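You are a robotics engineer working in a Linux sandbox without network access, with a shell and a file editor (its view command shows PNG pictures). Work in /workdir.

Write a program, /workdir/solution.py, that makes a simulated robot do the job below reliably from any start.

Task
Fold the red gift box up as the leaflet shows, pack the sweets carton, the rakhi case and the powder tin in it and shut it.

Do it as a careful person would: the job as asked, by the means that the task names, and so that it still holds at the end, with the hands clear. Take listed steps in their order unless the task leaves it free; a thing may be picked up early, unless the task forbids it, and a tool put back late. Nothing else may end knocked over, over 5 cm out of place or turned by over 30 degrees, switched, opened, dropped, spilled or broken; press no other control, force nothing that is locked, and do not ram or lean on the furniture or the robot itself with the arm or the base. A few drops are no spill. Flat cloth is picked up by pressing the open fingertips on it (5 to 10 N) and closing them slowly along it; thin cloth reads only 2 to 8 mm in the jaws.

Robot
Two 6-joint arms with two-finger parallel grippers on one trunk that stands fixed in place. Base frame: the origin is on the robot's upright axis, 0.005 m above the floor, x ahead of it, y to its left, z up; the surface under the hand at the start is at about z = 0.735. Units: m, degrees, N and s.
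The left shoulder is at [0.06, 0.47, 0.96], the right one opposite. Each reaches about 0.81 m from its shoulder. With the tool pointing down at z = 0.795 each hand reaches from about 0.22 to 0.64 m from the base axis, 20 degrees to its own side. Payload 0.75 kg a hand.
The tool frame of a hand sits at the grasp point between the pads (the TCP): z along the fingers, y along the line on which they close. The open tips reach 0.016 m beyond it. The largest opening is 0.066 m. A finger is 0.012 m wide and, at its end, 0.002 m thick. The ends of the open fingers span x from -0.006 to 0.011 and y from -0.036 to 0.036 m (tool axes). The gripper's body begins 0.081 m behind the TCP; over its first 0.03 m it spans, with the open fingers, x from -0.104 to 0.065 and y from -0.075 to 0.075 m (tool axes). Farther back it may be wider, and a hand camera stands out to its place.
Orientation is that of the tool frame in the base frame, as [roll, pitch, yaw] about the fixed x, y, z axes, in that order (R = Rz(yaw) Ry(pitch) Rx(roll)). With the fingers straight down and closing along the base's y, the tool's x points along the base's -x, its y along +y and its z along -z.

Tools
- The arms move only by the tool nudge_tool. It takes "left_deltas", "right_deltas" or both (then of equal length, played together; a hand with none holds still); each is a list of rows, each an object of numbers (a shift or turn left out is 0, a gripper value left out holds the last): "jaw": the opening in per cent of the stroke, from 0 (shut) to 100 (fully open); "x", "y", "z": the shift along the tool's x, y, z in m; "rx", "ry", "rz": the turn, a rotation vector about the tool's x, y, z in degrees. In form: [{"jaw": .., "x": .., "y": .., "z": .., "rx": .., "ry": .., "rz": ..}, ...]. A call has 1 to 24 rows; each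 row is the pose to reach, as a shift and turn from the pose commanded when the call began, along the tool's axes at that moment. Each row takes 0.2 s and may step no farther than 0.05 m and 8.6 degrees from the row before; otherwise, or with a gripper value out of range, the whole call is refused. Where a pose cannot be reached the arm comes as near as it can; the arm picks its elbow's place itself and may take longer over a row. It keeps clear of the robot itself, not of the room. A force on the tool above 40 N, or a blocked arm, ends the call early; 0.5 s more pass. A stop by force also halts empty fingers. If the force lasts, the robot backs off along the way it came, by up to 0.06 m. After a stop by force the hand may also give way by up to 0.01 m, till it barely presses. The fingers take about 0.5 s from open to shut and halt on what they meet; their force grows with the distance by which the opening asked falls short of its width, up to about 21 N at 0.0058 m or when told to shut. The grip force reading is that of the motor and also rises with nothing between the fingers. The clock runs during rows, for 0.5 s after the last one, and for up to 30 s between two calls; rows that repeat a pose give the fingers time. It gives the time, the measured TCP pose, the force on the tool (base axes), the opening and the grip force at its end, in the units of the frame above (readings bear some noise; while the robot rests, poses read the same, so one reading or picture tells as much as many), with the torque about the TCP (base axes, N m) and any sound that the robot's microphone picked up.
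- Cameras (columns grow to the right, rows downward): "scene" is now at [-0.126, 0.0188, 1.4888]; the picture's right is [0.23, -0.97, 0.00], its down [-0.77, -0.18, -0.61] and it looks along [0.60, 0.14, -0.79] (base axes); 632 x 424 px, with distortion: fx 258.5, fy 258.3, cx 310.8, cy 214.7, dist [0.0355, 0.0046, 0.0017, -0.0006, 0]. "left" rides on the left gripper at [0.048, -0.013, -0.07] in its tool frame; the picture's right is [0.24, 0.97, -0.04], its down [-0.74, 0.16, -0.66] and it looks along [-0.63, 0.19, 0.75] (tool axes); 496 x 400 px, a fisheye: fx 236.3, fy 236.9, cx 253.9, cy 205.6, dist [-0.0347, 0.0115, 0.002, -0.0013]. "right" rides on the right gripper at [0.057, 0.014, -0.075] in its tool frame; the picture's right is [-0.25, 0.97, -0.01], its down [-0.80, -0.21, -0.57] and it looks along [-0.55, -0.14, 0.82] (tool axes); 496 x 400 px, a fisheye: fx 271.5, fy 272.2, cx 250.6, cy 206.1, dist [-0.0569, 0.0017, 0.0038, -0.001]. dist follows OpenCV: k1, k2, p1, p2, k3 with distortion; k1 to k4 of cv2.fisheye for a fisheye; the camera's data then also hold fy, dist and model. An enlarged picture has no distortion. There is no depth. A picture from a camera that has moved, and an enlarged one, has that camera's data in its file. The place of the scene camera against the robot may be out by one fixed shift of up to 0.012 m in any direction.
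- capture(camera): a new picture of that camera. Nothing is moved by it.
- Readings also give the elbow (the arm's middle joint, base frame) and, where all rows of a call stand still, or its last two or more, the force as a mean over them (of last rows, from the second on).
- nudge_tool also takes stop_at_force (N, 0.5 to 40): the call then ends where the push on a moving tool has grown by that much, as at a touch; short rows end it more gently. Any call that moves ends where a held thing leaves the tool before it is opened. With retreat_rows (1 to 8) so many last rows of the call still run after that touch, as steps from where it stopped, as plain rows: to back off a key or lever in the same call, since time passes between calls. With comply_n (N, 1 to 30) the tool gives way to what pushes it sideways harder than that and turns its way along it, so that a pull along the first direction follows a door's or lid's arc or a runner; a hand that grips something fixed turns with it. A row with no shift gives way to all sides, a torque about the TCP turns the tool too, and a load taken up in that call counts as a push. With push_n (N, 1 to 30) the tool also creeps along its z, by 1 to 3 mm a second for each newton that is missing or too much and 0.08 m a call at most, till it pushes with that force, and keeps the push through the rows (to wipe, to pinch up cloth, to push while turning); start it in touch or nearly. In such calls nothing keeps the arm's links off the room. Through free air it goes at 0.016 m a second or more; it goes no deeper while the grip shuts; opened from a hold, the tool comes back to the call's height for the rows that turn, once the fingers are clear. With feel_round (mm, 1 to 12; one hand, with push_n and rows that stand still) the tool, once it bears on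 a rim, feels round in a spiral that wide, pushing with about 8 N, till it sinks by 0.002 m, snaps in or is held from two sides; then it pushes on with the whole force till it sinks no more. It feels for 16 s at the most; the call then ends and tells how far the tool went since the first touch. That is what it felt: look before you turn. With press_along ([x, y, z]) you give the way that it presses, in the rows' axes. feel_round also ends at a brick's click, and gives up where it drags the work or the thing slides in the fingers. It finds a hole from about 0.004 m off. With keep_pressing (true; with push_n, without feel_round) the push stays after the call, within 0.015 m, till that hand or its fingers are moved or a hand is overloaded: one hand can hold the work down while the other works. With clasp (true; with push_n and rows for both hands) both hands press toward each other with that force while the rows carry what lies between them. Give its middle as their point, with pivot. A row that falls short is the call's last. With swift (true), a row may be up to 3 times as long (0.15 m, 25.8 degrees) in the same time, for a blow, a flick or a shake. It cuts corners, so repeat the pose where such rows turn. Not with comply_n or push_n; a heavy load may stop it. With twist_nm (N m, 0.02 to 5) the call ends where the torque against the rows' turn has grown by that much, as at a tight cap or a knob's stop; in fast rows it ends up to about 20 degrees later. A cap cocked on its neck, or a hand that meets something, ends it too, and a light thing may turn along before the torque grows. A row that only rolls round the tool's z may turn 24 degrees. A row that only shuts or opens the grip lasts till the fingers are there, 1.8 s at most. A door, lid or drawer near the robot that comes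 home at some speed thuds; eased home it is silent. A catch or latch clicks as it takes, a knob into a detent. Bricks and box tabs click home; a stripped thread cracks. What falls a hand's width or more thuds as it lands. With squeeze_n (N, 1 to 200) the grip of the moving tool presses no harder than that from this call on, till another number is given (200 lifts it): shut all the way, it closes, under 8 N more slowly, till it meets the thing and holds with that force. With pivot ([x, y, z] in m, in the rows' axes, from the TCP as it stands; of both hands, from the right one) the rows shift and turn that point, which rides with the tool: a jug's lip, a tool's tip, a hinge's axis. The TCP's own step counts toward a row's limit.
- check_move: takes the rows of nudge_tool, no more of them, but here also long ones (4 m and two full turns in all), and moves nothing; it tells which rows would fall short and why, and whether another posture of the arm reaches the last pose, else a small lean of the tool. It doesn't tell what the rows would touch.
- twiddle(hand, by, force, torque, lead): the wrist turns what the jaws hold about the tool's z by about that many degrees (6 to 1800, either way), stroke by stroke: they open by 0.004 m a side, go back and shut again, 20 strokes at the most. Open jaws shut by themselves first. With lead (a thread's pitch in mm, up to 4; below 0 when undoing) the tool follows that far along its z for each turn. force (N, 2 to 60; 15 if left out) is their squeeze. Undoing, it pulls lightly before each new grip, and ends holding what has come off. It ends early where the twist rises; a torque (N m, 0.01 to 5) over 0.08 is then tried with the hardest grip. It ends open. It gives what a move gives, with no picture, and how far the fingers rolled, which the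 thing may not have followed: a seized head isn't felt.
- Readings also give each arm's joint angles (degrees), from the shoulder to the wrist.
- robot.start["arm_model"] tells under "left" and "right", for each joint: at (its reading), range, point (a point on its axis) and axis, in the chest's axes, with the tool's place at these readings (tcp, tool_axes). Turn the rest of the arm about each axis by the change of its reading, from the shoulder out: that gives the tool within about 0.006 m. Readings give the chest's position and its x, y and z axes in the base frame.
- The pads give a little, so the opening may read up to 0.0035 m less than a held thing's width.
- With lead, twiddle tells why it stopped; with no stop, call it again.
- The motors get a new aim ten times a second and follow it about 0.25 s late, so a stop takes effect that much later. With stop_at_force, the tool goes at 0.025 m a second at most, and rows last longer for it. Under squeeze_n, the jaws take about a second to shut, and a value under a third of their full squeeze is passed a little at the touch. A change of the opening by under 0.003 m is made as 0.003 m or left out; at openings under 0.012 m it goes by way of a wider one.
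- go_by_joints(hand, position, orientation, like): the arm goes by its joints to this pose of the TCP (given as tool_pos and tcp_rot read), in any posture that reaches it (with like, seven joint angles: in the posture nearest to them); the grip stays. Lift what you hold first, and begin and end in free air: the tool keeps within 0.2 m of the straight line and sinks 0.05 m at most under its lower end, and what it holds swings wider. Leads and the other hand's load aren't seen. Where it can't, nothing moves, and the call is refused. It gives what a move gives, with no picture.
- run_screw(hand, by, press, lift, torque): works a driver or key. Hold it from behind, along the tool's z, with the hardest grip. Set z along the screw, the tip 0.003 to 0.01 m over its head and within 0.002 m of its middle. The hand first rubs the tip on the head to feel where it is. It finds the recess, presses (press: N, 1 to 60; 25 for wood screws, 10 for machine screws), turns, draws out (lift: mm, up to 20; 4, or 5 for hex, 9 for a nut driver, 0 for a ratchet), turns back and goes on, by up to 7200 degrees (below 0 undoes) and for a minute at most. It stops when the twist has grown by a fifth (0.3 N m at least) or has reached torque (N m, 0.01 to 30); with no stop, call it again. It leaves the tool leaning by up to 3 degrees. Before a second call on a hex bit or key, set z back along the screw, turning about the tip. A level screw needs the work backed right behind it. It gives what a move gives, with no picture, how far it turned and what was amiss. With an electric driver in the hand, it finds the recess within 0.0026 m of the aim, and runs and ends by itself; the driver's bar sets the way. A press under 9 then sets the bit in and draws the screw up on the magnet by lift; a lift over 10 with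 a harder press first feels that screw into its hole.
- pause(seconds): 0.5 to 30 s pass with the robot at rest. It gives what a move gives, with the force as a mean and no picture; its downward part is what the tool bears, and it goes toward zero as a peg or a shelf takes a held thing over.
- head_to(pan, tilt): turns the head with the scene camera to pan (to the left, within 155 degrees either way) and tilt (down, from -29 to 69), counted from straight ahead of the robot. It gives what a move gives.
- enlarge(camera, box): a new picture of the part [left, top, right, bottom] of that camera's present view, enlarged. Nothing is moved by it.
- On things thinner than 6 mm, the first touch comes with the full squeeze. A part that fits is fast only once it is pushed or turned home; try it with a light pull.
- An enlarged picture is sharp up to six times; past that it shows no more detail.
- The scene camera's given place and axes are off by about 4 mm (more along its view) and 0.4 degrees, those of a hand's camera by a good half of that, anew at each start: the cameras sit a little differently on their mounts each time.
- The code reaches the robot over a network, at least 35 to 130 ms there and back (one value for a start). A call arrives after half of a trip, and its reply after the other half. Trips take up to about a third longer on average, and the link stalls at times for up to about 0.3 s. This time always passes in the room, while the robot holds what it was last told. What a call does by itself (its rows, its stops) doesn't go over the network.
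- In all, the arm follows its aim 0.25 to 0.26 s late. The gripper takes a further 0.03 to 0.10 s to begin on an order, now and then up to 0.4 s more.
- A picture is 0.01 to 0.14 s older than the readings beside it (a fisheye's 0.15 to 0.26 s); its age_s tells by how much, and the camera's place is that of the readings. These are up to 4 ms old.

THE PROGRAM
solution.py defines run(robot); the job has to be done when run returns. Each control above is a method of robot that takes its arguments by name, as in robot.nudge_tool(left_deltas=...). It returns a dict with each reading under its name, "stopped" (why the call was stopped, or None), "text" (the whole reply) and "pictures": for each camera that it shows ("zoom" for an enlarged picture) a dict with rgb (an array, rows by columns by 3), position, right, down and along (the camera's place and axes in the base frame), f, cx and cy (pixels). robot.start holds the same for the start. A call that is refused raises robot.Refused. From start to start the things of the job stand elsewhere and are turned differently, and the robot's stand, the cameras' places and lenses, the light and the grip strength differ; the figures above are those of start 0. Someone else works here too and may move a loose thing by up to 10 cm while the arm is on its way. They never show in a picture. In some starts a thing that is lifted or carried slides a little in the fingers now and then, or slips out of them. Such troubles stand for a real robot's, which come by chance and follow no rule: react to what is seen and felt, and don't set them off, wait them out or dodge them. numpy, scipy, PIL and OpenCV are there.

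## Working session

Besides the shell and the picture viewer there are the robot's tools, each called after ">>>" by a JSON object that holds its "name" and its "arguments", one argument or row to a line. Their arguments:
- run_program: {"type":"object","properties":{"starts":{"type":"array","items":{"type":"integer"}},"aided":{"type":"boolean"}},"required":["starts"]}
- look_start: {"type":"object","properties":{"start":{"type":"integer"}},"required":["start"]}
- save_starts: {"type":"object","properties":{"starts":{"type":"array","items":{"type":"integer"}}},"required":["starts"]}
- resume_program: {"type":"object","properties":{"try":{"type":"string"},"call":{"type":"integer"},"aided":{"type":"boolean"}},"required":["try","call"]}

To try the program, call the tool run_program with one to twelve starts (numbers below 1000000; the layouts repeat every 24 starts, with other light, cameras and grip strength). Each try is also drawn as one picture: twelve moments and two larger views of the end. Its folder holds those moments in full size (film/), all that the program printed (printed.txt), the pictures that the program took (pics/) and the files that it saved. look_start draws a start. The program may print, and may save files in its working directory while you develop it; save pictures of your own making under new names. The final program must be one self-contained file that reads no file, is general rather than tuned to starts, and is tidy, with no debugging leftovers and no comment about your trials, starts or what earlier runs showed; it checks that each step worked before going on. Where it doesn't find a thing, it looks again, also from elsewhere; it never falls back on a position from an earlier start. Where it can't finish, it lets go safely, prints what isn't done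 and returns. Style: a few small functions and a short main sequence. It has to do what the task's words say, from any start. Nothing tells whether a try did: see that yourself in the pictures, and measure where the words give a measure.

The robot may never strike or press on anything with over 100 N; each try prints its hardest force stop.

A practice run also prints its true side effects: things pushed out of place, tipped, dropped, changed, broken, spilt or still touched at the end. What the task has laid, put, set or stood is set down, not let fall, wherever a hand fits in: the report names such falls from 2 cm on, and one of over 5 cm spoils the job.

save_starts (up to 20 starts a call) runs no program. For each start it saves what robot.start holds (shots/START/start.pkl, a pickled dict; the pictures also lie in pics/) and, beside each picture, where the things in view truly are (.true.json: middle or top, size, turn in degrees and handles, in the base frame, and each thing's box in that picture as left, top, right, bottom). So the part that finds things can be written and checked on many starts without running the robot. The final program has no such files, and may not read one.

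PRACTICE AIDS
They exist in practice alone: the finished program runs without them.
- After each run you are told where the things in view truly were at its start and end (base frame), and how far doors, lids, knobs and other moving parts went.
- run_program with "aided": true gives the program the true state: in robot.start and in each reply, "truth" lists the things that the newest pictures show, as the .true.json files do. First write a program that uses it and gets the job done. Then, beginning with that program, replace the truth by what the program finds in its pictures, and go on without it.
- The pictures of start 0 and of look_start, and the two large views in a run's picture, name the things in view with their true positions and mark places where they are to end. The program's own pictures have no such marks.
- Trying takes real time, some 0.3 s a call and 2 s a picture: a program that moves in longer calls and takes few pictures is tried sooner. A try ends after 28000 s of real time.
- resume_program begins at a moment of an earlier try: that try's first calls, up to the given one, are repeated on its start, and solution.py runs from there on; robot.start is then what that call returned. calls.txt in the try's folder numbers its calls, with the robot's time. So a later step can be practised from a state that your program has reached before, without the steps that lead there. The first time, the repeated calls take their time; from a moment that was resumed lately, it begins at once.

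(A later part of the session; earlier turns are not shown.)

```bash
cd /workdir && cat src/f_fold.py
```

```text
# ---------------------------------------------------------------- folding

WALL = 52


def rocking(name, y, inset, tilt, opening=66, height=0):
    """Jaws astride a side, with the inner fingertip on the floor, some way in from the crease."""
    return pose(Y * y) @ SIDES[name] @ astride((0, -inset, CARD / 2 + height), opening, tilt)


def stroking(name, angle):
    if angle > STEEP:
        return Need("right", 50, [[rocking(name, y, 26, most * t, 66 - 50 * t) for t in np.linspace(0, 1, 5)]
                                  for most, y in product((40, 30, 20), (0, -44, 44))], 1200)
    return Need("right", 50, [[rocking(name, y, 3, tilt, 50) for tilt in np.linspace(0, most, 5)]
                              for most, y in product((43, 36, 29), (0, -48, 48))], 1200)


def rock_side(rig, name, angle, way):
    """Pin the floor with one fingertip and rock the hand about it, so that the other finger takes a side up by its edge.

    A low side is squeezed so that its edge doesn't slip; a steep one is pushed on past upright."""
    extent, most, steep = WALL * np.cos(np.radians(angle)), min(lean_of(way[-1]), 36 + angle), angle > STEEP
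    inset = min(35, 59 - extent) if steep else max(3, 7 - angle / 4)
    at, wide, down = partial(rocking, name, way[0][1, 3], inset), inset + extent + 7, -(22 if steep else 16) * Z
    rig.belief.expect(name, 86 if steep else 0.85 * angle + most / 2, 10)
    for ear in name.replace("side", "front ear"), name.replace("side", "back ear"):
        rig.belief.expect(ear, 0, 5 if steep else 0.01)
    follow(rig, "right", at(-1.9, wide, 45 + angle / 2), at(-1.9, wide, 12), jaw=wide)
    follow(rig, "right", at(-1.9, wide, 5), step=5)
    rig.settle("right")
    follow(rig, "right", at(-1.9, wide), step=3, push=down)
    try:
        if steep:
            jaws = [inset + 19, 0.53 * inset / np.sin(np.radians(33 + most))]
            follow(rig, "right", at(min(most, 24), jaws[0]), at(most, jaws[1]), step=3, push=down, jaw=jaws, squeeze=9)
        else:
            path = [at(tilt, wide - 7 - tilt / 8) for tilt in np.r_[-1.9, -1.9:-0.1:10j, 2:14:5j, 17:most:7j]]
            follow(rig, "right", *path, step=4, push=down, jaw=wide - 16, squeeze=4.5)
        rig.wait(DWELL if steep else 4)
    finally:
        rig.grip("right", rig.opening("right") + 4, 9)
        tilt = min(lean_of(rig.aimed("right")), 35)
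        follow(rig, "right", at(tilt, wide), step=4, push=down, jaw=[wide], squeeze=9)
        follow(rig, "right", at(tilt, wide, 25))


def raise_sides(rig):
    def angle():
        return max(0, rig.belief.angles[name])

    for name in sorted(SIDES, key=lambda side: choose(rig, stroking(side, 0), [rig.belief.box])[0]):
        make_room(rig, stroking(name, angle()))
        for _ in range(16):
            approach(rig, "right", raised(best_way(rig, stroking(name, angle()))[0], 45 + angle() / 2), 66, [name])
            if angle() > 82:
                break
            try:
                if not make_room(rig, stroking(name, angle())):
                    rock_side(rig, name, angle(), best_way(rig, stroking(name, angle())))
            except Failed:
                let_go(rig)
        require(angle() > 76, f"the {name} doesn't stay up")


def ear_grips(name):
    side, end = np.sign(PANELS[name][1][2, :2])
    return [pose((122 * side, 118 * end, CARD / 2), np.c_[side * Y, -Z, -side * X] @ rot(Y * lean * side * end)) for lean in (20, 0)]


def ear_needs(rig, end):
    return {name: bending(name, ear_grips(name), rig.belief.angles, {name: 145}) for name in (f"far {end} ear", f"near {end} ear")}


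def turn_ears(rig, end, hold):
    """Turn the two ears at one end in, to a little under a right angle, while the left hand holds the box."""
    needs = ear_needs(rig, end)
    make_room(rig, hold._replace(ways=hold.ways[:3]), *needs.values())
    rig.park("right")
    press(rig, hold, 14, [raised(T, height) for need in needs.values() for T in best_way(rig, need) for height in (0, 55)])
    for name in needs:
        side = PANELS[name][0]
        for peak in 143, 152, 160:
            if rig.belief.angles[name] < 74:
                bend(rig, name, ear_grips(name), {name: peak, side: 90}, {name: 85, side: rig.belief.angles[side]})
        require(74 <= rig.belief.angles[name], f"the {name} doesn't stay in")
    rig.park("left")


def front_point(front, slope, radius, below=0, x=-50):
    """A point of the inner wall, which has some slope, when the front wall is raised by an angle."""
    return np.array([x, 74.5, CARD / 2]) + rot(X * front) @ Y * 57 + rot(X * slope) @ [0, radius, -below]


def holding_inner_wall(front, slope):
    return astride(front_point(front, slope, 29), 0, slope - 90)


def rolled(angle):
    return about(91 * X, Y * angle)


ROLL = 28
ON_INNER_WALL = Need("left", 0, [[pose((x, 168, CARD), attitude(azimuth, lean, roll))]
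                                 for x, lean, azimuth, roll in product((0, -65, 65), (30, 18, 40), (-75, -100, -50), (0, 90, 45))])
TAKING_INNER_WALL = Need("left", 56, [[rolled(ROLL) @ astride((-50, 160, 3), 0, -58), holding_inner_wall(0, slope),
                                       holding_inner_wall(72, slope - 11)] for slope in (73, 65, 57)], 6000)
ON_FLOOR = Need("right", 66, [[astride((x, -105, CARD), 66)] for x in (-35, -15)])


def lifting(rig):
    return Need("right", 36, [[rolled(angle) @ side_grip(rig, "near side", -20) for angle in (0, ROLL)]])


def bring_in_left(rig):
    """Bring the box to where both hands can work on its front, and calibrate the left arm there."""
    make_room(rig, TAKING_INNER_WALL, ON_FLOOR, lifting(rig), *ear_needs(rig, "front").values())
    rig.park("right")
    calibrate(rig, "left")


def take_inner_wall(rig):
    """The right hand lifts the box by its near side, so that the left one can pinch the inner wall and set the box down by it."""
    belief, grip = rig.belief, best_way(rig, lifting(rig))[0]
    approach(rig, "right", raised(grip, 55), 36)
    follow(rig, "right", grip, step=15)
    rig.grip("right", 0)
    follow(rig, "right", *[rolled(angle) @ grip for angle in np.linspace(0, ROLL, 5)], step=10)
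    try:
        beneath = best_way(rig, TAKING_INNER_WALL)[0]
        rig.travel("left", belief.box @ pose(60 * Y) @ beneath, jaw=56)
        follow(rig, "left", beneath, step=15)
        follow(rig, "left", rolled(ROLL) @ astride((-50, 157, 12), 0, -58), step=5, jaw=[22])
        require(rig.grip("left", 0, 14) > 0.4, "the left hand missed the inner wall")
    except Failed:
        follow(rig, "left", pose((0, 60, 30)) @ inv(belief.box) @ rig.aimed("left"), jaw=50)
        follow(rig, "right", rolled(ROLL / 2) @ grip, grip, step=10)
        raise
    rig.grip("right", 30)
    rig.withdraw("right", 50)
    follow(rig, "left", rolled(ROLL / 2) @ holding_inner_wall(0, 45), holding_inner_wall(0, 50), step=8)
    for name, angle in ("front", 2), ("rim", 2), ("inner", 45):
        belief.expect(name, angle, 2)
    rig.look(shift=10)


def raise_front(rig):
    """Carry the front wall up by the inner wall, so that it stays part way up."""
    if rig.belief.angles["front"] < 24:
        make_room(rig, TAKING_INNER_WALL, ON_FLOOR, lifting(rig))
        take_inner_wall(rig)
        press(rig, ON_FLOOR, 20)
        grip = astride(((inv(rig.belief.box) @ rig.aimed("left"))[0, 3], 160.4, CARD / 2), 0, -90)
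        slope = 90 - lean_of(choose(rig, TAKING_INNER_WALL, [rig.belief.box])[1][1])
        follow(rig, "left", folded({"inner": slope})["inner"] @ grip, step=5, rest=12)
        rig.belief.expect("inner", slope - 3, 5)
        crease(rig, "left", "inner", grip, {"front": 72, "rim": 0, "inner": slope - 83}, {"front": 40, "rim": 0, "inner": slope - 58})
        rig.look("left", doubts=["front"])
    require(rig.belief.angles["front"] >= 24, "the front wall doesn't stay up")


def curling(front, slope, radius, opening):
    """Open jaws with the upper fingertip behind the inner wall; the lower one stays clear of the box."""
    return astride(front_point(front, slope, radius, 1, -62), opening, -40)


def on_rim(x, lean, pitch=0):
    """Shut fingers that lie aslant on the front wall's rim, with the box pitched up on its front edge."""
    return astride([x, 60.25, -4.5] + rot(-X * pitch) @ Z * 53.5, 0, -lean)


CURL = (21, 21, 52), (28, 28, 40), (50, 70, 39), (66, 98, 39), (78, 128, 37), (83, 155, 34), (85, 178, 31), (86, 195, 29), (86, 215, 28)
CURL_OPENINGS = 20, 26, 52, 52, 52, 52, 52, 52, 52
CLAMPING = Need("right", 44, [[astride((62, 47, z), 44) for z in (95, 44, 25, 14, 4)]])
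ON_CREST = Need("left", 0, slewed([raised(on_rim(-62, 48), 2)], (12, 24)), force=30)
ON_RIM = Need("left", 0, slewed([on_rim(-20, 52)], (0, 12, -12)) + slewed([on_rim(-45, 52)], (0, 12, 24)), force=15)
TRAY = {name: 89.7 for name in ("front", "rim", "inner", *SIDES, "far front ear", "near front ear")}


def roll_inner_wall(rig):
    """While the right hand pins the floor, the left one pushes the front wall up and the inner wall over the ears, and holds it there."""
    belief = rig.belief
    bent = belief.angles["rim"] + belief.angles["inner"]
    curl = [curling(front, max(slope, front + bent), radius, opening) for (front, slope, radius), opening in zip(CURL, CURL_OPENINGS)]
    rolling = Need("left", 50, slewed(curl, (12, 24)))
    make_room(rig, rolling, ON_FLOOR, CLAMPING, ON_CREST)
    if not norm(rig.push["right"]):
        press(rig, ON_FLOOR, 20)
    curl = best_way(rig, rolling, best_way(rig, CLAMPING, curl[-1:]))
    approach(rig, "left", raised(curl[0], 10), CURL_OPENINGS[0])
    follow(rig, "left", *curl, jaw=CURL_OPENINGS, step=7)
    require(rig.lag("left") < 20, "the inner wall doesn't roll over")
    for name, angle, spread in ("front", 87, 5), ("rim", 12, 5), ("inner", 108, 15):
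        belief.expect(name, angle, spread)


def pinch_inner_wall(rig):
    """The right hand takes the rolled wall over from the left one and pinches it against the ears."""
    belief, clamp = rig.belief, best_way(rig, CLAMPING)
    approach(rig, "right", clamp[0], CLAMPING.opening)
    aside = front_point(belief.angles["front"], 0, 0)[1] - 74.5
    above, touching, *depths = [pose(aside * Y) @ T for T in clamp]
    follow(rig, "right", above)
    rig.settle("right", 1.5)
    follow(rig, "right", touching, step=8)
    require(rig.lag("right") < 8, "the inner wall is caught on the ears")
    follow(rig, "right", depths[0], step=6)
    if not rig.parked("left"):
        holding = inv(belief.box) @ rig.aimed("left")
        follow(rig, "left", pose((0, 8, 18)) @ holding, pose((0, 50, 60)) @ holding, jaw=rig.opening("left") + 6)
    for lower in depths[1:]:
        if rig.grip("right", 0) < 7:
            break
        rig.grip("right", rig.opening("right") + 5)
        follow(rig, "right", lower, step=4)
    require(3 < rig.grip("right", 0) < 9, "the inner wall doesn't go down")
    belief.x[:3] = apply(belief.box, (aside - 3) * Y)
    for name, angle in TRAY.items():
        belief.expect(name, angle, 1)


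def latch(rig):
    """With the rolled wall pinched and pressed down, ease the pinch until the tabs spring into their slots."""
    crest = press(rig, ON_CREST, 10)
    for force, opening in product((26, 30, 20, 33), (7, 7.5, 6.5)):
        follow(rig, "left", crest, step=4, push=-force * Z, rest=3)
        rig.grip("right", opening)
        if rig.heard.count("click") > 1:
            return
        rig.grip("right", 0)
    require("click" in rig.heard, "the inner wall's tabs don't click home")


def lock_front(rig):
    """Push the front wall up, roll the inner wall over the ears and click its tabs home."""
    if rig.belief.angles["front"] < 80:
        raise_front(rig)
        roll_inner_wall(rig)
        rig.heard = ""
    if "click" not in rig.heard:
        pinch_inner_wall(rig)
        latch(rig)
        rig.park("left")
        rig.grip("right", 26)
        rig.withdraw("right", 90)
        rig.look("right", doubts=["front"])
    require(rig.belief.angles["front"] >= 80, "the front wall sprang open")


FLAP_GRIP = pose((0, -293, CARD / 2), attitude(90, 90, -90))
PITCH = 18
LID_PEAK = {"back": 90, "lid": 30, "flap": 0}
TAKING_FLAP = Need("right", 50, [[pose(point, attitude(90, 55, -90)) for point in ((0, -340, 125), (0, -290, 85))]
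                                 + [folded(angles)["flap"] @ FLAP_GRIP for angles in ({"back": 50, "lid": 17}, LID_PEAK)]])
WING_GRIPS = {name: [pose((122 * s, -234, CARD / 2), attitude(90 + s * lean, 90, 90)) for lean in (20, 10)]
              for name, s in (("far wing", 1), ("near wing", -1))}
WINGS = [bending(name, grips, {"back": 37, "lid": 16, name: 0}, {name: 153}) for name, grips in WING_GRIPS.items()]


def raise_back(rig):
    """The left hand tips the tray on its front edge, so that the right one can pinch the flap and raise the back wall by it."""
    def pitch(*angles):
        for angle in angles:
            shift = (on_rim(0, 0, angle) - on_rim(0, 0))[:3, 3]
            follow(rig, "left", pose(shift) @ rim, step=3, push=rot(-X * (max(angle, 3) - 3)) @ Z * -15)

    belief = rig.belief
    if belief.angles["back"] < 24:
        make_room(rig, ON_RIM, TAKING_FLAP, *WINGS)
        rig.travel("right", belief.box @ best_way(rig, TAKING_FLAP)[0], jaw=50)
        rim = press(rig, ON_RIM, 15)
        pitch(PITCH / 3, PITCH * 2 / 3, PITCH)
        for name, angle in ("pitch", PITCH - 2), ("back", -3), ("lid", -1), ("flap", -1), ("far wing", 0), ("near wing", 0):
            belief.expect(name, angle + belief.angles.get(name, 0), 3)
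        rig.look("right")
        R = attitude(90, 55, -90)
        end = apply(inv(belief.box) @ belief.frames["flap"], (0, -313.3, CARD / 2))
        belief.expect("pitch", 0, 0.01)
        require(end[2] > 45, "the tray didn't tip")
        follow(rig, "right", pose(end - 25 * R[:, 2], R), pose(end + 20 * R[:, 2], R), step=15)
        rig.grip("right", 0, 12)
        for name, angle in ("back", 25), ("lid", 8), ("flap", 5):
            belief.expect(name, angle, 3)
        follow(rig, "right", folded(belief.angles)["flap"] @ FLAP_GRIP, step=12)
        pitch(PITCH / 2, 0)
        crease(rig, "right", "flap", FLAP_GRIP, LID_PEAK, {"back": 42, "lid": 17, "flap": 0})
        rig.look("right", doubts=["back"])
    require(belief.angles["back"] >= 24, "the back wall doesn't stay up")


def crease_lid(rig):
    """Fold the lid's wings and its flap in."""
    belief = rig.belief
    raise_back(rig)
    for name, enough in [("far wing", 85), ("near wing", 85), ("flap", 56)]:
        for more in 0, 6, 12:
            if belief.angles[name] < enough:
                if not norm(rig.push["left"]):
                    make_room(rig, ON_RIM, *WINGS)
                    press(rig, ON_RIM, 15)
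                lid = {key: belief.angles[key] for key in ("back", "lid")}
                if name == "flap":
                    bend(rig, name, [pose((20, -298, CARD / 2), attitude(90, 90, 90))],
                         {key: angle - 4 for key, angle in lid.items()} | {name: 108 + more}, lid | {name: 63})
                else:
                    bend(rig, name, WING_GRIPS[name], {name: 153 + more}, lid | {name: 90})
        require(belief.angles[name] >= enough - 6, f"the {name} doesn't stay in")
    rig.park("left")


def tucking(back, lid, flap, x=50):
    """Open jaws that span the lid's corner, one fingertip on the flap and the other finger on the lid."""
    point = apply(folded({"back": back, "lid": lid, "flap": flap})["flap"], (x, -296, 0))
    return astride(point, -58, min(50, 180 - back - lid - np.degrees(np.arcsin(27 * np.sin(np.radians(flap)) / 58))))


def on_lid(lid, tilt):
    return astride(apply(folded({"back": 90, "lid": lid})["lid"], (50, -212, 0)), 58, tilt)


LID_DOWN = 177.5
TIP_ON_RIM = Need("left", 0, [[pose((-76, 71, 53.5), attitude(azimuth, 36, 90))] for azimuth in (-60, -45)])
SHUTTING = [tucking(72, 32, 65), tucking(89, 60, 100), tucking(89, 78, 106), on_lid(90, 0)]


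def tuck(rig):
    """Carry the lid over by its corner, so that the wings slip in; bend the flap in behind the front wall; push the lid down."""
    def now():
        return [rig.belief.angles[name] for name in ("back", "lid", "flap")]

    shutting = Need("right", 58, [[tucking(*now()) @ pose(-60 * Z), *SHUTTING]])
    make_room(rig, TIP_ON_RIM, shutting)
    way = best_way(rig, shutting, TIP_ON_RIM.ways[0])
    approach(rig, "right", way[0], 58, ["flap"])
    require(now()[2] > 45, "the flap has opened")
    rim = press(rig, TIP_ON_RIM, 12, way)
    back, lid, flap = now()
    stages = [(back, lid, flap), (54, 24, flap + 5), (72, 32, flap + 5), (82, 37, flap + 5), (89, 42, 75), (90, 48, 88),
              (90, 54, 100), (89, 60, 110), (88, 65, 114), (88, 71, 114), (87, 76, 113), (89, 78, 106)]
    path = [tucking(*stage) for stage in stages if sum(stage[:2]) >= back + lid]
    follow(rig, "right", path[0] @ pose(-40 * Z))
    follow(rig, "right", *path, on_lid(78, 15), step=8)
    for name in "back", "lid", "flap", "far back ear", "near back ear":
        rig.belief.expect(name, 89, 2 if "ear" in name else 6)
    follow(rig, "left", raised(rim, 7), pose((-30, 60, 47)) @ rim)
    follow(rig, "right", on_lid(90, 0), step=5, rest=3)
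    rig.withdraw("right", 90)
    rig.park("left")


def shut(rig):
    """Shut the lid, and see that it stays down with nothing sticking out."""
    belief = rig.belief
    if rig.retrying and belief.angles["back"] < 60:
        crease_lid(rig)
        for side in SIDES:
            make_room(rig, sliding(rig, [side]))
            slide(rig, belief.box, sliding(rig, [side]))
    if belief.angles["back"] + belief.angles["lid"] <= LID_DOWN:
        tuck(rig)
    rig.look("right", doubts=[sweep("back", "lid", flap=60), "lid"])
    require(belief.angles["back"] + belief.angles["lid"] > LID_DOWN, "the lid doesn't stay down")
    views = [rig.overview(), rig.view("right")]
    for name in "flap", *WING_GRIPS:
        outside = with_angles(belief.x, likeliest(belief.x, sweep(name)[:20], views)[0])
        require(evidence(outside, views) < evidence(belief.x, views) + 30, f"the {name} is outside the box")
```

```bash
cd /workdir && cat src/h_main.py; cat src/e_work.py
```

```text
# ---------------------------------------------------------------- the job

LID_DOUBTS = [sweep("back", "lid", flap=0) + sweep("back", "lid", flap=60), "flap", *WING_GRIPS]
STEPS = [("find the box and the gifts", survey, []),
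         ("raise the sides", raise_sides, []),
         ("bring the box between the hands", bring_in_left, []),
         ("turn the front ears in", lambda rig: turn_ears(rig, "front", ON_INNER_WALL), ["far front ear", "near front ear"]),
         ("raise and lock the front wall", lock_front, [sweep("front", "inner", rim=8) + [TRAY]]),
         ("turn the back ears in", lambda rig: turn_ears(rig, "back", ON_RIM), ["far back ear", "near back ear"]),
         ("raise the back wall and crease the lid", crease_lid, LID_DOUBTS),
         ("pack the gifts", pack, []),
         ("shut the lid", shut, LID_DOUBTS)]


def take_stock(rig, doubts):
    """See from the head, and then from a hand as well, where the box is and how its creases stand."""
    rig.belief.expect("pitch", 0, 0.01)
    for name, angle in rig.belief.angles.items():
        rig.belief.expect(name, angle, 0.5 if name in TRAY and "click" in rig.heard else 0.1 + abs(angle) / 20)
    rig.look(doubts=doubts[:1], shift=10)
    rig.travel("right", lookout(rig, "right", (0, -50, rig.clear_height() - rig.belief.x[2] + 40), 0, 0, -45), jaw=66, rest=2)
    rig.look("right", doubts=doubts)
    rig.park("right")


def attempt(rig, step, doubts):
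    """Do a step; after a mishap let go, take stock and try again. Returns the last complaint, if any."""
    complaint = None
    for _ in range(7):
        try:
            rig.retrying = bool(complaint)
            if rig.retrying and rig.table is not None:
                take_stock(rig, doubts)
            return step(rig)
        except (Failed, rig.robot.Refused) as mishap:
            complaint = str(mishap)
            let_go(rig)
    return complaint


def run(robot):
    rig = Rig(robot)
    for k, (_, step, doubts) in enumerate(STEPS):
        if complaint := attempt(rig, step, doubts):
            print(f"Stopped because {complaint}. Not done:", "; ".join(what for what, _, _ in STEPS[k:]))
            return
    let_go(rig)
    print("The box is folded, packed and shut.")

# ---------------------------------------------------------------- working on the box, with poses in its frame

# What a hand has to do: any one of some ways, each a list of poses, taken either way round; each later way costs a toll more.
# It may have to press down there with a force.
Need = namedtuple("Need", "hand opening ways toll force", defaults=[0, 0])
SIDES = {"far side": pose((91, 0, CARD / 2), rot(-90 * Z)), "near side": pose((-91, 0, CARD / 2), rot(90 * Z))}
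BEFORE = pose(-50 * Z)
DWELL = 9
STEEP = 43


def folded(angles):
    return panel_frames(np.eye(4), angles)


def astride(point, opening=0, tilt=0):
    """Jaws that close along y, tilted about x, with the fingertip of lesser y on a point (the other for a negative opening)."""
    return pose(point, rot(X * tilt)) @ pose(Y * opening / 2, DOWN)


def slewed(way, yaws):
    """Variants of a way, with the hand turned about the vertical through its fingertips."""
    return [[about(T[:3, 3], Z * yaw) @ T for T in way] for yaw in yaws]


def choose(rig, need, boxes, other=None):
    """The way that leaves the most room with the box at some poses: its cramp and its poses."""
    ways = [[T @ flip for T in way] for way in need.ways for flip in FLIPS]
    cramps = [rig.cramp(need.hand, [box @ T for box in boxes for T in way], need.opening, other, need.force) + k // 2 * need.toll
              for k, way in enumerate(ways)]
    return min(cramps), ways[np.argmin(cramps)]


def best_way(rig, need, beside=()):
    """The poses of the way that leaves the most room, also to the other hand at some poses."""
    box = rig.belief.box
    return choose(rig, need, [box], rig.other_arm(need.hand, [box @ T for T in beside]))[1]


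def follow(rig, hand, *path, push=(0, 0, 0), **options):
    box = rig.belief.box
    rig.move(hand, *[box @ T for T in path], push=box[:3, :3] @ push, **options)


def approach(rig, hand, T, jaw, doubts=()):
    """Go to a pose in free air, and make sure from there that the box is still in its place."""
    rig.travel(hand, rig.belief.box @ T, jaw=jaw, rest=1)
    rig.settle(hand, ASTRAY)
    moved = rig.look(hand, doubts=doubts)
    require(moved < 40, "the box was moved")
    if moved > 8:
        follow(rig, hand, T)


def press(rig, need, force, beside=()):
    """Hold the box down; returns the hand's pose."""
    T = best_way(rig, need, beside)[0]
    approach(rig, need.hand, raised(T, 60), need.opening)
    follow(rig, need.hand, raised(T, 12))
    rig.settle(need.hand, 1.2)
    follow(rig, need.hand, T, step=4, push=-force * Z)
    return T


def side_grip(rig, name, y=0):
    """The pose for pinching a side that stands; it leaves the side leaning out, clear of the lid's wing."""
    return pose(Y * y) @ SIDES[name] @ pose(R=rot(X * min(rig.belief.angles[name] - 90, -3))) @ astride(25 * Z)


def sliding(rig, sides):
    angles = rig.belief.angles
    clear_of_lid = np.clip(angles["back"] + angles["lid"] - 55, 0, 50)
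    grips = [side_grip(rig, name, clear_of_lid) for name in sides if angles[name] > STEEP]
    return Need("right", 36, [[grip @ BEFORE, grip] for grip in grips])


def slide(rig, goal, grips):
    """Pinch a side and slide the box to another pose."""
    rig.park("left")
    before, grip = choose(rig, grips, [rig.belief.box, goal])[1]
    approach(rig, "right", before, 36)
    follow(rig, "right", grip, step=15)
    require(rig.grip("right", 0) > 0.3, "the right hand missed the side")
    start = rig.belief.box
    rig.belief.x[[0, 1, 5]] = *goal[:2, 3], bearing(goal[:3, 0])
    rig.move("right", *[blend(start, goal, t) @ raised(grip, 2) for t in np.linspace(0, 1, 5)], goal @ grip, step=10)
    rig.grip("right", 30)
    rig.withdraw("right", 70)
    rig.look("right", shift=10)


def make_room(rig, *needs):
    """If the hands would be cramped or the board is in the way, and a side stands to take it by, slide the box to a better place.

    Returns how often it was slid."""
    belief, grips = rig.belief, sliding(rig, SIDES)
    points = apply(inv(belief.box), edges_in_space(belief.x)[0][::3])
    borne = np.r_[0.85 * PANELS["floor"][1], [(0, -150, 0), (0, points[:, 1].max(), 0)]]
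    floor = Block(belief.box, np.ptp(PANELS["floor"][1], axis=0))
    outside = [block for block in [DECK, *rig.blocks.values()] if floor.distance(block.frame[:3, 3], 2) > 0]

    def clearances(box):
        return np.array([block.clearance(apply(box, points)) + 10 for block in outside] + [rig.on_table(apply(box, borne)) + PLENTY + 15])

    def moved(change):
        return belief.box @ pose([*change[:2], 0], rot(Z * change[2] / 3))

    def cramp(box):
        return sum(choose(rig, need, [box])[0] for need in needs) + shortfall(rig.blocks["board"].clearance(apply(box, points)) + 10)

    def cost(change):
        lacking = np.maximum(PLENTY - clearances(belief.box), 0)
        passing = np.min([clearances(moved(t * change)) + (1 - t) * lacking for t in (1 / 3, 2 / 3, 1)], axis=0)
        return 3 * shortfall(passing) + 10 * norm(change) + choose(rig, grips, [belief.box, moved(change)])[0] + cramp(moved(change))

    for slides in range(3):
        worthwhile = 0.7 * cramp(belief.box) - 1500
        if not grips.ways or worthwhile < choose(rig, grips, [belief.box])[0]:
            return slides
        start = min(np.array(list(product((0, -70, 50), (0, -60, 60), (0, -60, 60)))), key=cost)
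        best = minimize(cost, start, method="Nelder-Mead", options={"initial_simplex": start + 25 * np.eye(4, 3), "maxfev": 70})
        if best.fun > worthwhile:
            return slides
        slide(rig, moved(best.x), grips)
    return 3


def ramp(start, end, n=12):
    """States of the creases on the way from one to another."""
    return [start | {name: start[name] + t * (end[name] - start[name]) for name in end} for t in np.linspace(0, 1, n)]


def crease(rig, hand, name, grip, peak, rest):
    """Carry a pinched panel until its creases are overbent, let them take a set, bring it back to about that and let go."""
    angles = rig.belief.angles
    for key in rest:
        rig.belief.expect(key, rest[key], 8)
    follow(rig, hand, *[folded(state)[name] @ grip for state in ramp(angles, peak)], step=10)
    rig.wait(DWELL)
    follow(rig, hand, *[folded(state)[name] @ grip for state in ramp(angles | peak, rest, 6)], step=12)
    rig.grip(hand, 26)
    rig.withdraw(hand, 60)


def bending(name, grips, angles, peak):
    frames = [folded(state)[name] for state in ramp(angles, peak, 6)]
    return Need("right", 20, [[frames[0] @ grip @ BEFORE] + [T @ grip for T in frames] for grip in grips], 500)


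def bend(rig, name, grips, peak, rest):
    """Pinch a panel that stands free at one of some grips, given on the flat blank, and crease it."""
    def panel():
        return folded(rig.belief.angles)[name]

    grip = inv(panel()) @ best_way(rig, bending(name, grips, rig.belief.angles, peak))[1]
    approach(rig, "right", panel() @ grip @ BEFORE, 32)
    follow(rig, "right", panel() @ grip @ pose(-35 * Z), panel() @ grip, step=15)
    require(rig.grip("right", 0, 10) > 0.3, f"the right hand missed the {name}")
    crease(rig, "right", name, grip, peak, rest)
    rig.look("right", doubts=[name, "flap"] if "wing" in name else [name])
```

```bash
cd /workdir && cat src/c_motion.py
```

```text
# ---------------------------------------------------------------- moving

class Failed(Exception):
    """A step did not work."""


def require(condition, complaint):
    if not condition:
        raise Failed(complaint)


DECK = Block(pose([DECK_EDGE - 500, 0, 0]), [1000, 3000, DECK_TOP])
PLENTY = 25
ASTRAY = 13
FLIPS = np.eye(4), pose(R=rot(180 * Z))


def attitude(azimuth, lean, roll=0):
    """Fingers pointing down, leaning so that they point toward an azimuth, rolled about their length."""
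    return rot(Z * azimuth) @ rot(-Y * lean) @ rot(Z * roll) @ DOWN


def lean_of(T):
    return np.degrees(np.arccos(np.clip(-T[2, 2], -1, 1)))


def raised(T, height):
    return pose(Z * height) @ T


def bearing(v):
    return np.degrees(np.arctan2(v[1], v[0]))


def shortfall(margins):
    return (np.maximum(PLENTY - np.asarray(margins), 0) ** 3).sum()


PARK = {"left": pose([250, 560, 1020], attitude(20, 0)), "right": pose([250, -600, 1020], attitude(-20, 0))}


class Rig:
    """The robot, with its arms' sag, friction and calibration errors made up for, and what it knows of the table."""

    def __init__(self, robot):
        self.robot, self.reply, self.belief = robot, robot.start, Belief()
        self.wide, self.table, self.blocks, self.heard, self.retrying = None, None, {}, "", False
        self.command, self.sure, self.aim, self.heading, self.push, self.bias = {}, {}, {}, {}, {}, {}
        for hand in HANDS:
            self.restart(hand, self.reading(hand))

    def restart(self, hand, command):
        self.command[hand], self.sure[hand], self.aim[hand] = command, True, self.q(hand)
        self.heading[hand], self.push[hand], self.bias[hand] = np.zeros(6), np.zeros(3), np.zeros(6)

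    def lose_track(self, hand, push=(0, 0, 0)):
        """The robot has changed an arm's command: estimate it from where the arm is."""
        self.restart(hand, self.command_for(hand, self.q(hand), push, 0))
        self.sure[hand] = False

    def reading(self, hand):
        R = Rotation.from_euler("xyz", self.reply[hand + "_tcp_rot"], degrees=True).as_matrix()
        return pose(1000 * np.array(self.reply[hand + "_tool_pos"]), R) @ pose(TCP_TO_TIP)

    def q(self, hand):
        return joints(hand, self.reading(hand))

    def tip(self, hand):
        return true_tip(self.belief.x, hand, self.q(hand))

    def aimed(self, hand):
        return true_tip(self.belief.x, hand, self.aim[hand])

    def lag(self, hand):
        return norm((self.tip(hand) - self.aimed(hand))[:3, 3])

    def opening(self, hand):
        return 1000 * self.reply[hand + "_grip_width"]

    def solve(self, hand, T):
        return joints(hand, inv(arm_base(self.belief.x, hand)) @ T) - self.belief.x[ERRORS[hand]][12:]

    def view(self, camera, window=None):
        reply = self.robot.enlarge(camera=camera, box=window) if window else self.robot.capture(camera=camera)
        picture = reply["pictures"]["zoom" if window else camera]
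        return View(camera, picture, {h: self.q(h) for h in HANDS}, {h: self.opening(h) for h in HANDS})

    def close_up(self, point, half):
        """An enlarged picture from the head around a point."""
        u, v = self.wide.pixels(apply(inv(camera_pose(self.belief.x, self.wide)), point))
        height, width = self.wide.rgb.shape[:2]
        u, v = int(np.clip(u, 1.5 * half, width - 1.5 * half)), int(np.clip(v, half, height - half))
        return self.view("scene", [u - 3 * half // 2, v - half, u + 3 * half // 2, v + half])

    def overview(self):
        return self.close_up(apply(self.belief.box, (0, -55, 25)), 64)

    def look(self, *hands, doubts=(), shift=4):
        """Update the belief from the head and some hands, searching for the box if need be; returns how far it has moved."""
        belief, before = self.belief, self.belief.box
        views = [self.overview()] + [self.view(hand) for hand in hands]
        belief.loosen(shift, shift / 2, hands)
        if belief.update(views, doubts) <= SEEN:
            believed, belief.x = belief.x, locate(belief.x, self.view("scene"), range(-45, 46, 3), 160)
            belief.loosen(10, 4)
            if belief.update([self.overview()] + views[1:], doubts, FOUND) <= FOUND:
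                belief.x = believed
                raise Failed("the box doesn't look as it should")
        return norm(apply(belief.box, PANELS["floor"][1]) - apply(before, PANELS["floor"][1]), axis=1).max()

    def other_arm(self, hand, poses=()):
        """Balls that fill the arm which is not this hand's, where it is and at some poses to come."""
        other = OTHER[hand]
        balls = [arm_balls(other, joints(other, T), self.opening(other)) for T in [self.aimed(other), *poses]]
        return [np.concatenate(part) for part in zip(*balls)]

    def margins(self, hand, T, opening=66, other=None, force=0):
        """The margins that a pose leaves to the joints' ends, the table, the deck, the arm's foot, the things and the other arm.

        The command that presses down with a force has to clear the deck as well."""
        q = joints(hand, T)
        (centres, foot), (radii, foot_radius) = ((part[:-7], part[-1]) for part in arm_balls(hand, q, opening))
        bulky = radii > 20
        margins = [(q[2] - 32) * 1.5, (68 - q[1]) * 5, (170 - q[2]) * 3, min(q[4] - 14, 122 - q[4]) * 2, 166 - abs(q[[3, 5]]).max(),
                   3 * (605 - norm(apply(T, -WRIST_TO_TIP) - SHOULDER[hand])), (centres[:, 2] - radii)[bulky].min() - self.belief.x[2] - 5,
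                   (DECK.distance(centres) - radii).min(), (norm(centres - foot, axis=1) - radii).min() - foot_radius + 5]
        margins += [(block.distance(centres[bulky]) - radii[bulky]).min() for block in self.blocks.values()]
        if force:
            strained = arm_balls(hand, q - 1.6 * sag_and_friction(hand, q, -force * Z)[0], opening)[0][:-7]
            margins.append((DECK.distance(strained) - radii).min() + 3)
        if other:
            margins.append((norm(centres[:, None] - other[0], axis=2) - radii[:, None] - other[1]).min() - 8)
        return margins

    def cramp(self, hand, poses, *conditions):
        return shortfall(np.min([self.margins(hand, T, *conditions) for T in poses], axis=0))

    def on_table(self, points):
        """How far points lie, at the least, inside the ground that is known to be table."""
        return min(cv2.pointPolygonTest(self.table, (float(x), float(y)), True) for x, y, _ in points)

    def wait(self, seconds):
        self.reply = self.robot.pause(seconds=seconds)

    def command_for(self, hand, q, push, heading):
        """The pose to command so that the joints, coming with a heading, rest at q while the fingertips push."""
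        sag, friction = sag_and_friction(hand, q, push)
        return chain(hand, q - sag + friction * heading + self.bias[hand])[0]

    def stages(self, hand, path, step, jaws):
        """A path, with an opening at each pose, cut into short steps; the hand stays the way round that it is."""
        stages = [(self.aimed(hand), self.opening(hand))]
        for T, jaw in zip(path, jaws):
            start, opening = stages[-1]
            T = max((T @ flip for flip in FLIPS), key=lambda P: np.vdot(start[:3, :3], P[:3, :3]))
            n = max(norm((T - start)[:3, 3]) / step, norm(rotvec(inv(start) @ T)) / min(7, 1.2 * step),
                    abs(self.solve(hand, T) - self.solve(hand, start)).max() / 10)
            stages += [(blend(start, T, t), opening + t * (jaw - opening)) for t in np.linspace(0, 1, int(n - 1e-6) + 2)[1:]]
        return stages[1:]

    def rows(self, hand, path, step, jaw=None, push=(0, 0, 0)):
        """The commands that take the fingertips along a path and then push with a force.

        jaw is the opening to take at once, or a list of openings to pass through, one for each pose."""
        stages = [(T, opening if np.ndim(jaw) else jaw, self.push[hand] if norm(push) else push)
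                  for T, opening in self.stages(hand, path, step, jaw if np.ndim(jaw) else [0] * len(path))]
        commands = [(self.command[hand], None)]
        for T, opening, force in stages + [(*stages[-1][:2], push)] * (not np.allclose(stages[-1][2], push)):
            before, q = (self.aim[hand], self.push[hand]), self.solve(hand, T)
            strain = sag_and_friction(hand, q, before[1])[0] - sag_and_friction(hand, q, force)[0]
            heading = np.clip(self.heading[hand] + (q - before[0] + strain) / 0.06, -1, 1)
            if step < 10 and norm((self.command_for(hand, *before, heading) - commands[-1][0])[:3, 3]) > 4:
                commands.append((self.command_for(hand, *before, heading), None))
            commands.append((self.command_for(hand, q, force, heading), opening))
            self.aim[hand], self.push[hand], self.heading[hand] = q, np.array(force, float), heading
        rows = []
        for (A, _), (B, opening) in zip(commands, commands[1:]):
            n = int(max(norm((B - A)[:3, 3]) / 46, norm(rotvec(inv(A) @ B)) / 8.3)) + 1
            rows += [(blend(A, B, (i + 1) / n), opening) for i in range(n)]
        return rows

    def send(self, hand, rows, **options):
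        while rows:
            shifts = [inv(self.command[hand] @ pose(-TCP_TO_TIP)) @ T @ pose(-TCP_TO_TIP) for T, _ in rows[:24]]
            n = np.argmax([norm(rotvec(D)) > 100 for D in shifts] + [True])
            self.reply = self.robot.nudge_tool(**{hand + "_deltas": [delta(D, jaw) for D, (_, jaw) in zip(shifts[:n], rows)]}, **options)
            self.command[hand], rows = rows[n - 1][0], rows[n:]
            self.heard += "".join(line for line in self.reply["text"].splitlines() if "heard" in line)
            stopped, short = self.reply["stopped"], "out of reach" in self.reply["text"]
            if stopped:
                for halted in HANDS:
                    self.lose_track(halted)
                raise Failed(stopped)
            if short and not np.allclose(shifts, np.eye(4)):
                self.lose_track(hand, self.push[hand])
                raise Failed(f"the {hand} arm fell short")
            if short:  # a strained wrist gives way as the jaws open
                relaxed = self.command_for(hand, self.q(hand), np.zeros(3), 0)
                self.command[hand], self.sure[hand] = pose(self.command[hand][:3, 3], relaxed[:3, :3]), False

    def move(self, hand, *path, step=25.0, jaw=None, squeeze=25, push=(0, 0, 0), rest=0):
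        rows = self.rows(hand, path, step, jaw, push)
        self.send(hand, rows + rows[-1:] * rest, **({} if jaw is None else {"squeeze_n": squeeze}))

    def grip(self, hand, opening, squeeze=25):
        """Open or shut the jaws where they are; returns the opening."""
        self.send(hand, [(self.command[hand], opening)] * 3, squeeze_n=squeeze)
        return self.opening(hand)

    def clear_height(self):
        """Above this height the fingertips pass over the box and the gifts."""
        return max(edges_in_space(self.belief.x)[0][:, 2].max() + 35, self.belief.x[2] + 75)

    def eased(self, hand, T):
        """A pose in free air, shifted and turned about the fingertips as far as the joints and the tall things need."""
        for _ in range(4):
            out = apply(T, -WRIST_TO_TIP) - SHOULDER[hand]
            T = pose(unit(out * [1, 1, 0]) * min(0, 590 - norm(out))) @ T
            q = joints(hand, T)
            T[:3, :3] = chain(hand, np.r_[q[:3], np.clip(q[3:], (-165, 16, -165), (165, 120, 165))])[0][:3, :3]
            for block in [DECK] + [block for block in self.blocks.values() if block.size[2] > 100]:
                gaps = (block.distance(apply(T, HAND_BALLS[:, :3]) + np.eye(4, 3)[:, None]) - HAND_BALLS[:, 3]).min(1)
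                T[:3, 3] += (gaps[:3] - gaps[3]) * max(0, 5 - gaps[3])
        return T

    def across(self, hand, start, end, step=1000):
        """Poses along a straight line, turning the way that the joints allow."""
        first, last = (joints(hand, self.eased(hand, T)) for T in (start, end))
        n = int(max(abs(last - first).max() / 30, norm((end - start)[:3, 3]) / step))
        return [self.eased(hand, pose((start + t * (end - start))[:3, 3], chain(hand, first + t * (last - first))[0][:3, :3]))
                for t in np.linspace(0, 1, n + 2)]

    def travel(self, hand, T, **options):
        """Go up, across and down to a pose; by way of the parking place if the commanded pose is in doubt."""
        if not self.sure[hand] and T is not PARK[hand]:
            self.park(hand)
        start, end = (raised(P, max(0, self.clear_height() - P[2, 3])) for P in (self.aimed(hand), T))
        self.move(hand, *self.across(hand, start, end), T, step=40, **options)

    def settle(self, hand, within=0.7):
        """In free air, correct the command until the fingertips are where they should be."""
        goal = self.aimed(hand)
        require(self.lag(hand) < ASTRAY, f"the {hand} hand isn't where it was sent")
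        for _ in range(3):
            if self.lag(hand) < within:
                break
            friction = sag_and_friction(hand, self.q(hand))[1]
            lead = self.aim[hand] - self.q(hand) + friction * self.heading[hand]
            self.heading[hand] = np.clip(lead / friction, -1, 1)
            self.bias[hand] += lead - friction * self.heading[hand]
            self.aim[hand] = self.q(hand)
            self.move(hand, goal, step=9)

    def withdraw(self, hand, distance=50):
        self.move(hand, self.eased(hand, self.aimed(hand) @ pose(-distance * Z)), rest=1)

    def parked(self, hand):
        return norm((self.aimed(hand) - PARK[hand])[:3, 3]) < 60

    def park(self, hand):
        if not self.parked(hand):
            self.travel(hand, PARK[hand])
        if not self.sure[hand]:
            self.home(hand)

    def home(self, hand):
        """Go by the joints to the parking place, which also makes the commanded pose known."""
        T = PARK[hand]
        self.reply = self.robot.go_by_joints(hand=hand, position=(apply(T, -TCP_TO_TIP) / 1000).tolist(),
                                             orientation=Rotation.from_matrix(T[:3, :3]).as_euler("xyz", degrees=True).tolist(),
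                                             like=np.insert(joints(hand, T), 2, 0).tolist())
        self.restart(hand, T)


def delta(D, jaw):
    row = dict(zip(("x", "y", "z", "rx", "ry", "rz"), map(float, [*D[:3, 3] / 1000, *rotvec(D)])))
    return row if jaw is None else row | {"jaw": float(np.clip(jaw / 0.66, 0, 100))}


def let_go(rig):
    """Open the jaws a little, draw both hands back and park them."""
    for hand in HANDS:
        with suppress(Failed, rig.robot.Refused):
            if not rig.parked(hand) and rig.opening(hand) > 0.4:
                rig.grip(hand, rig.opening(hand) + 16)
    for hand in HANDS[::-1]:
        for _ in range(5):
            with suppress(Failed, rig.robot.Refused):
                if not rig.parked(hand):
                    rig.withdraw(hand, 40)
                    lag = rig.lag(hand)
                    rig.lose_track(hand)
                    require(lag < ASTRAY, "the hand is still held up")
                rig.park(hand)
                break
```

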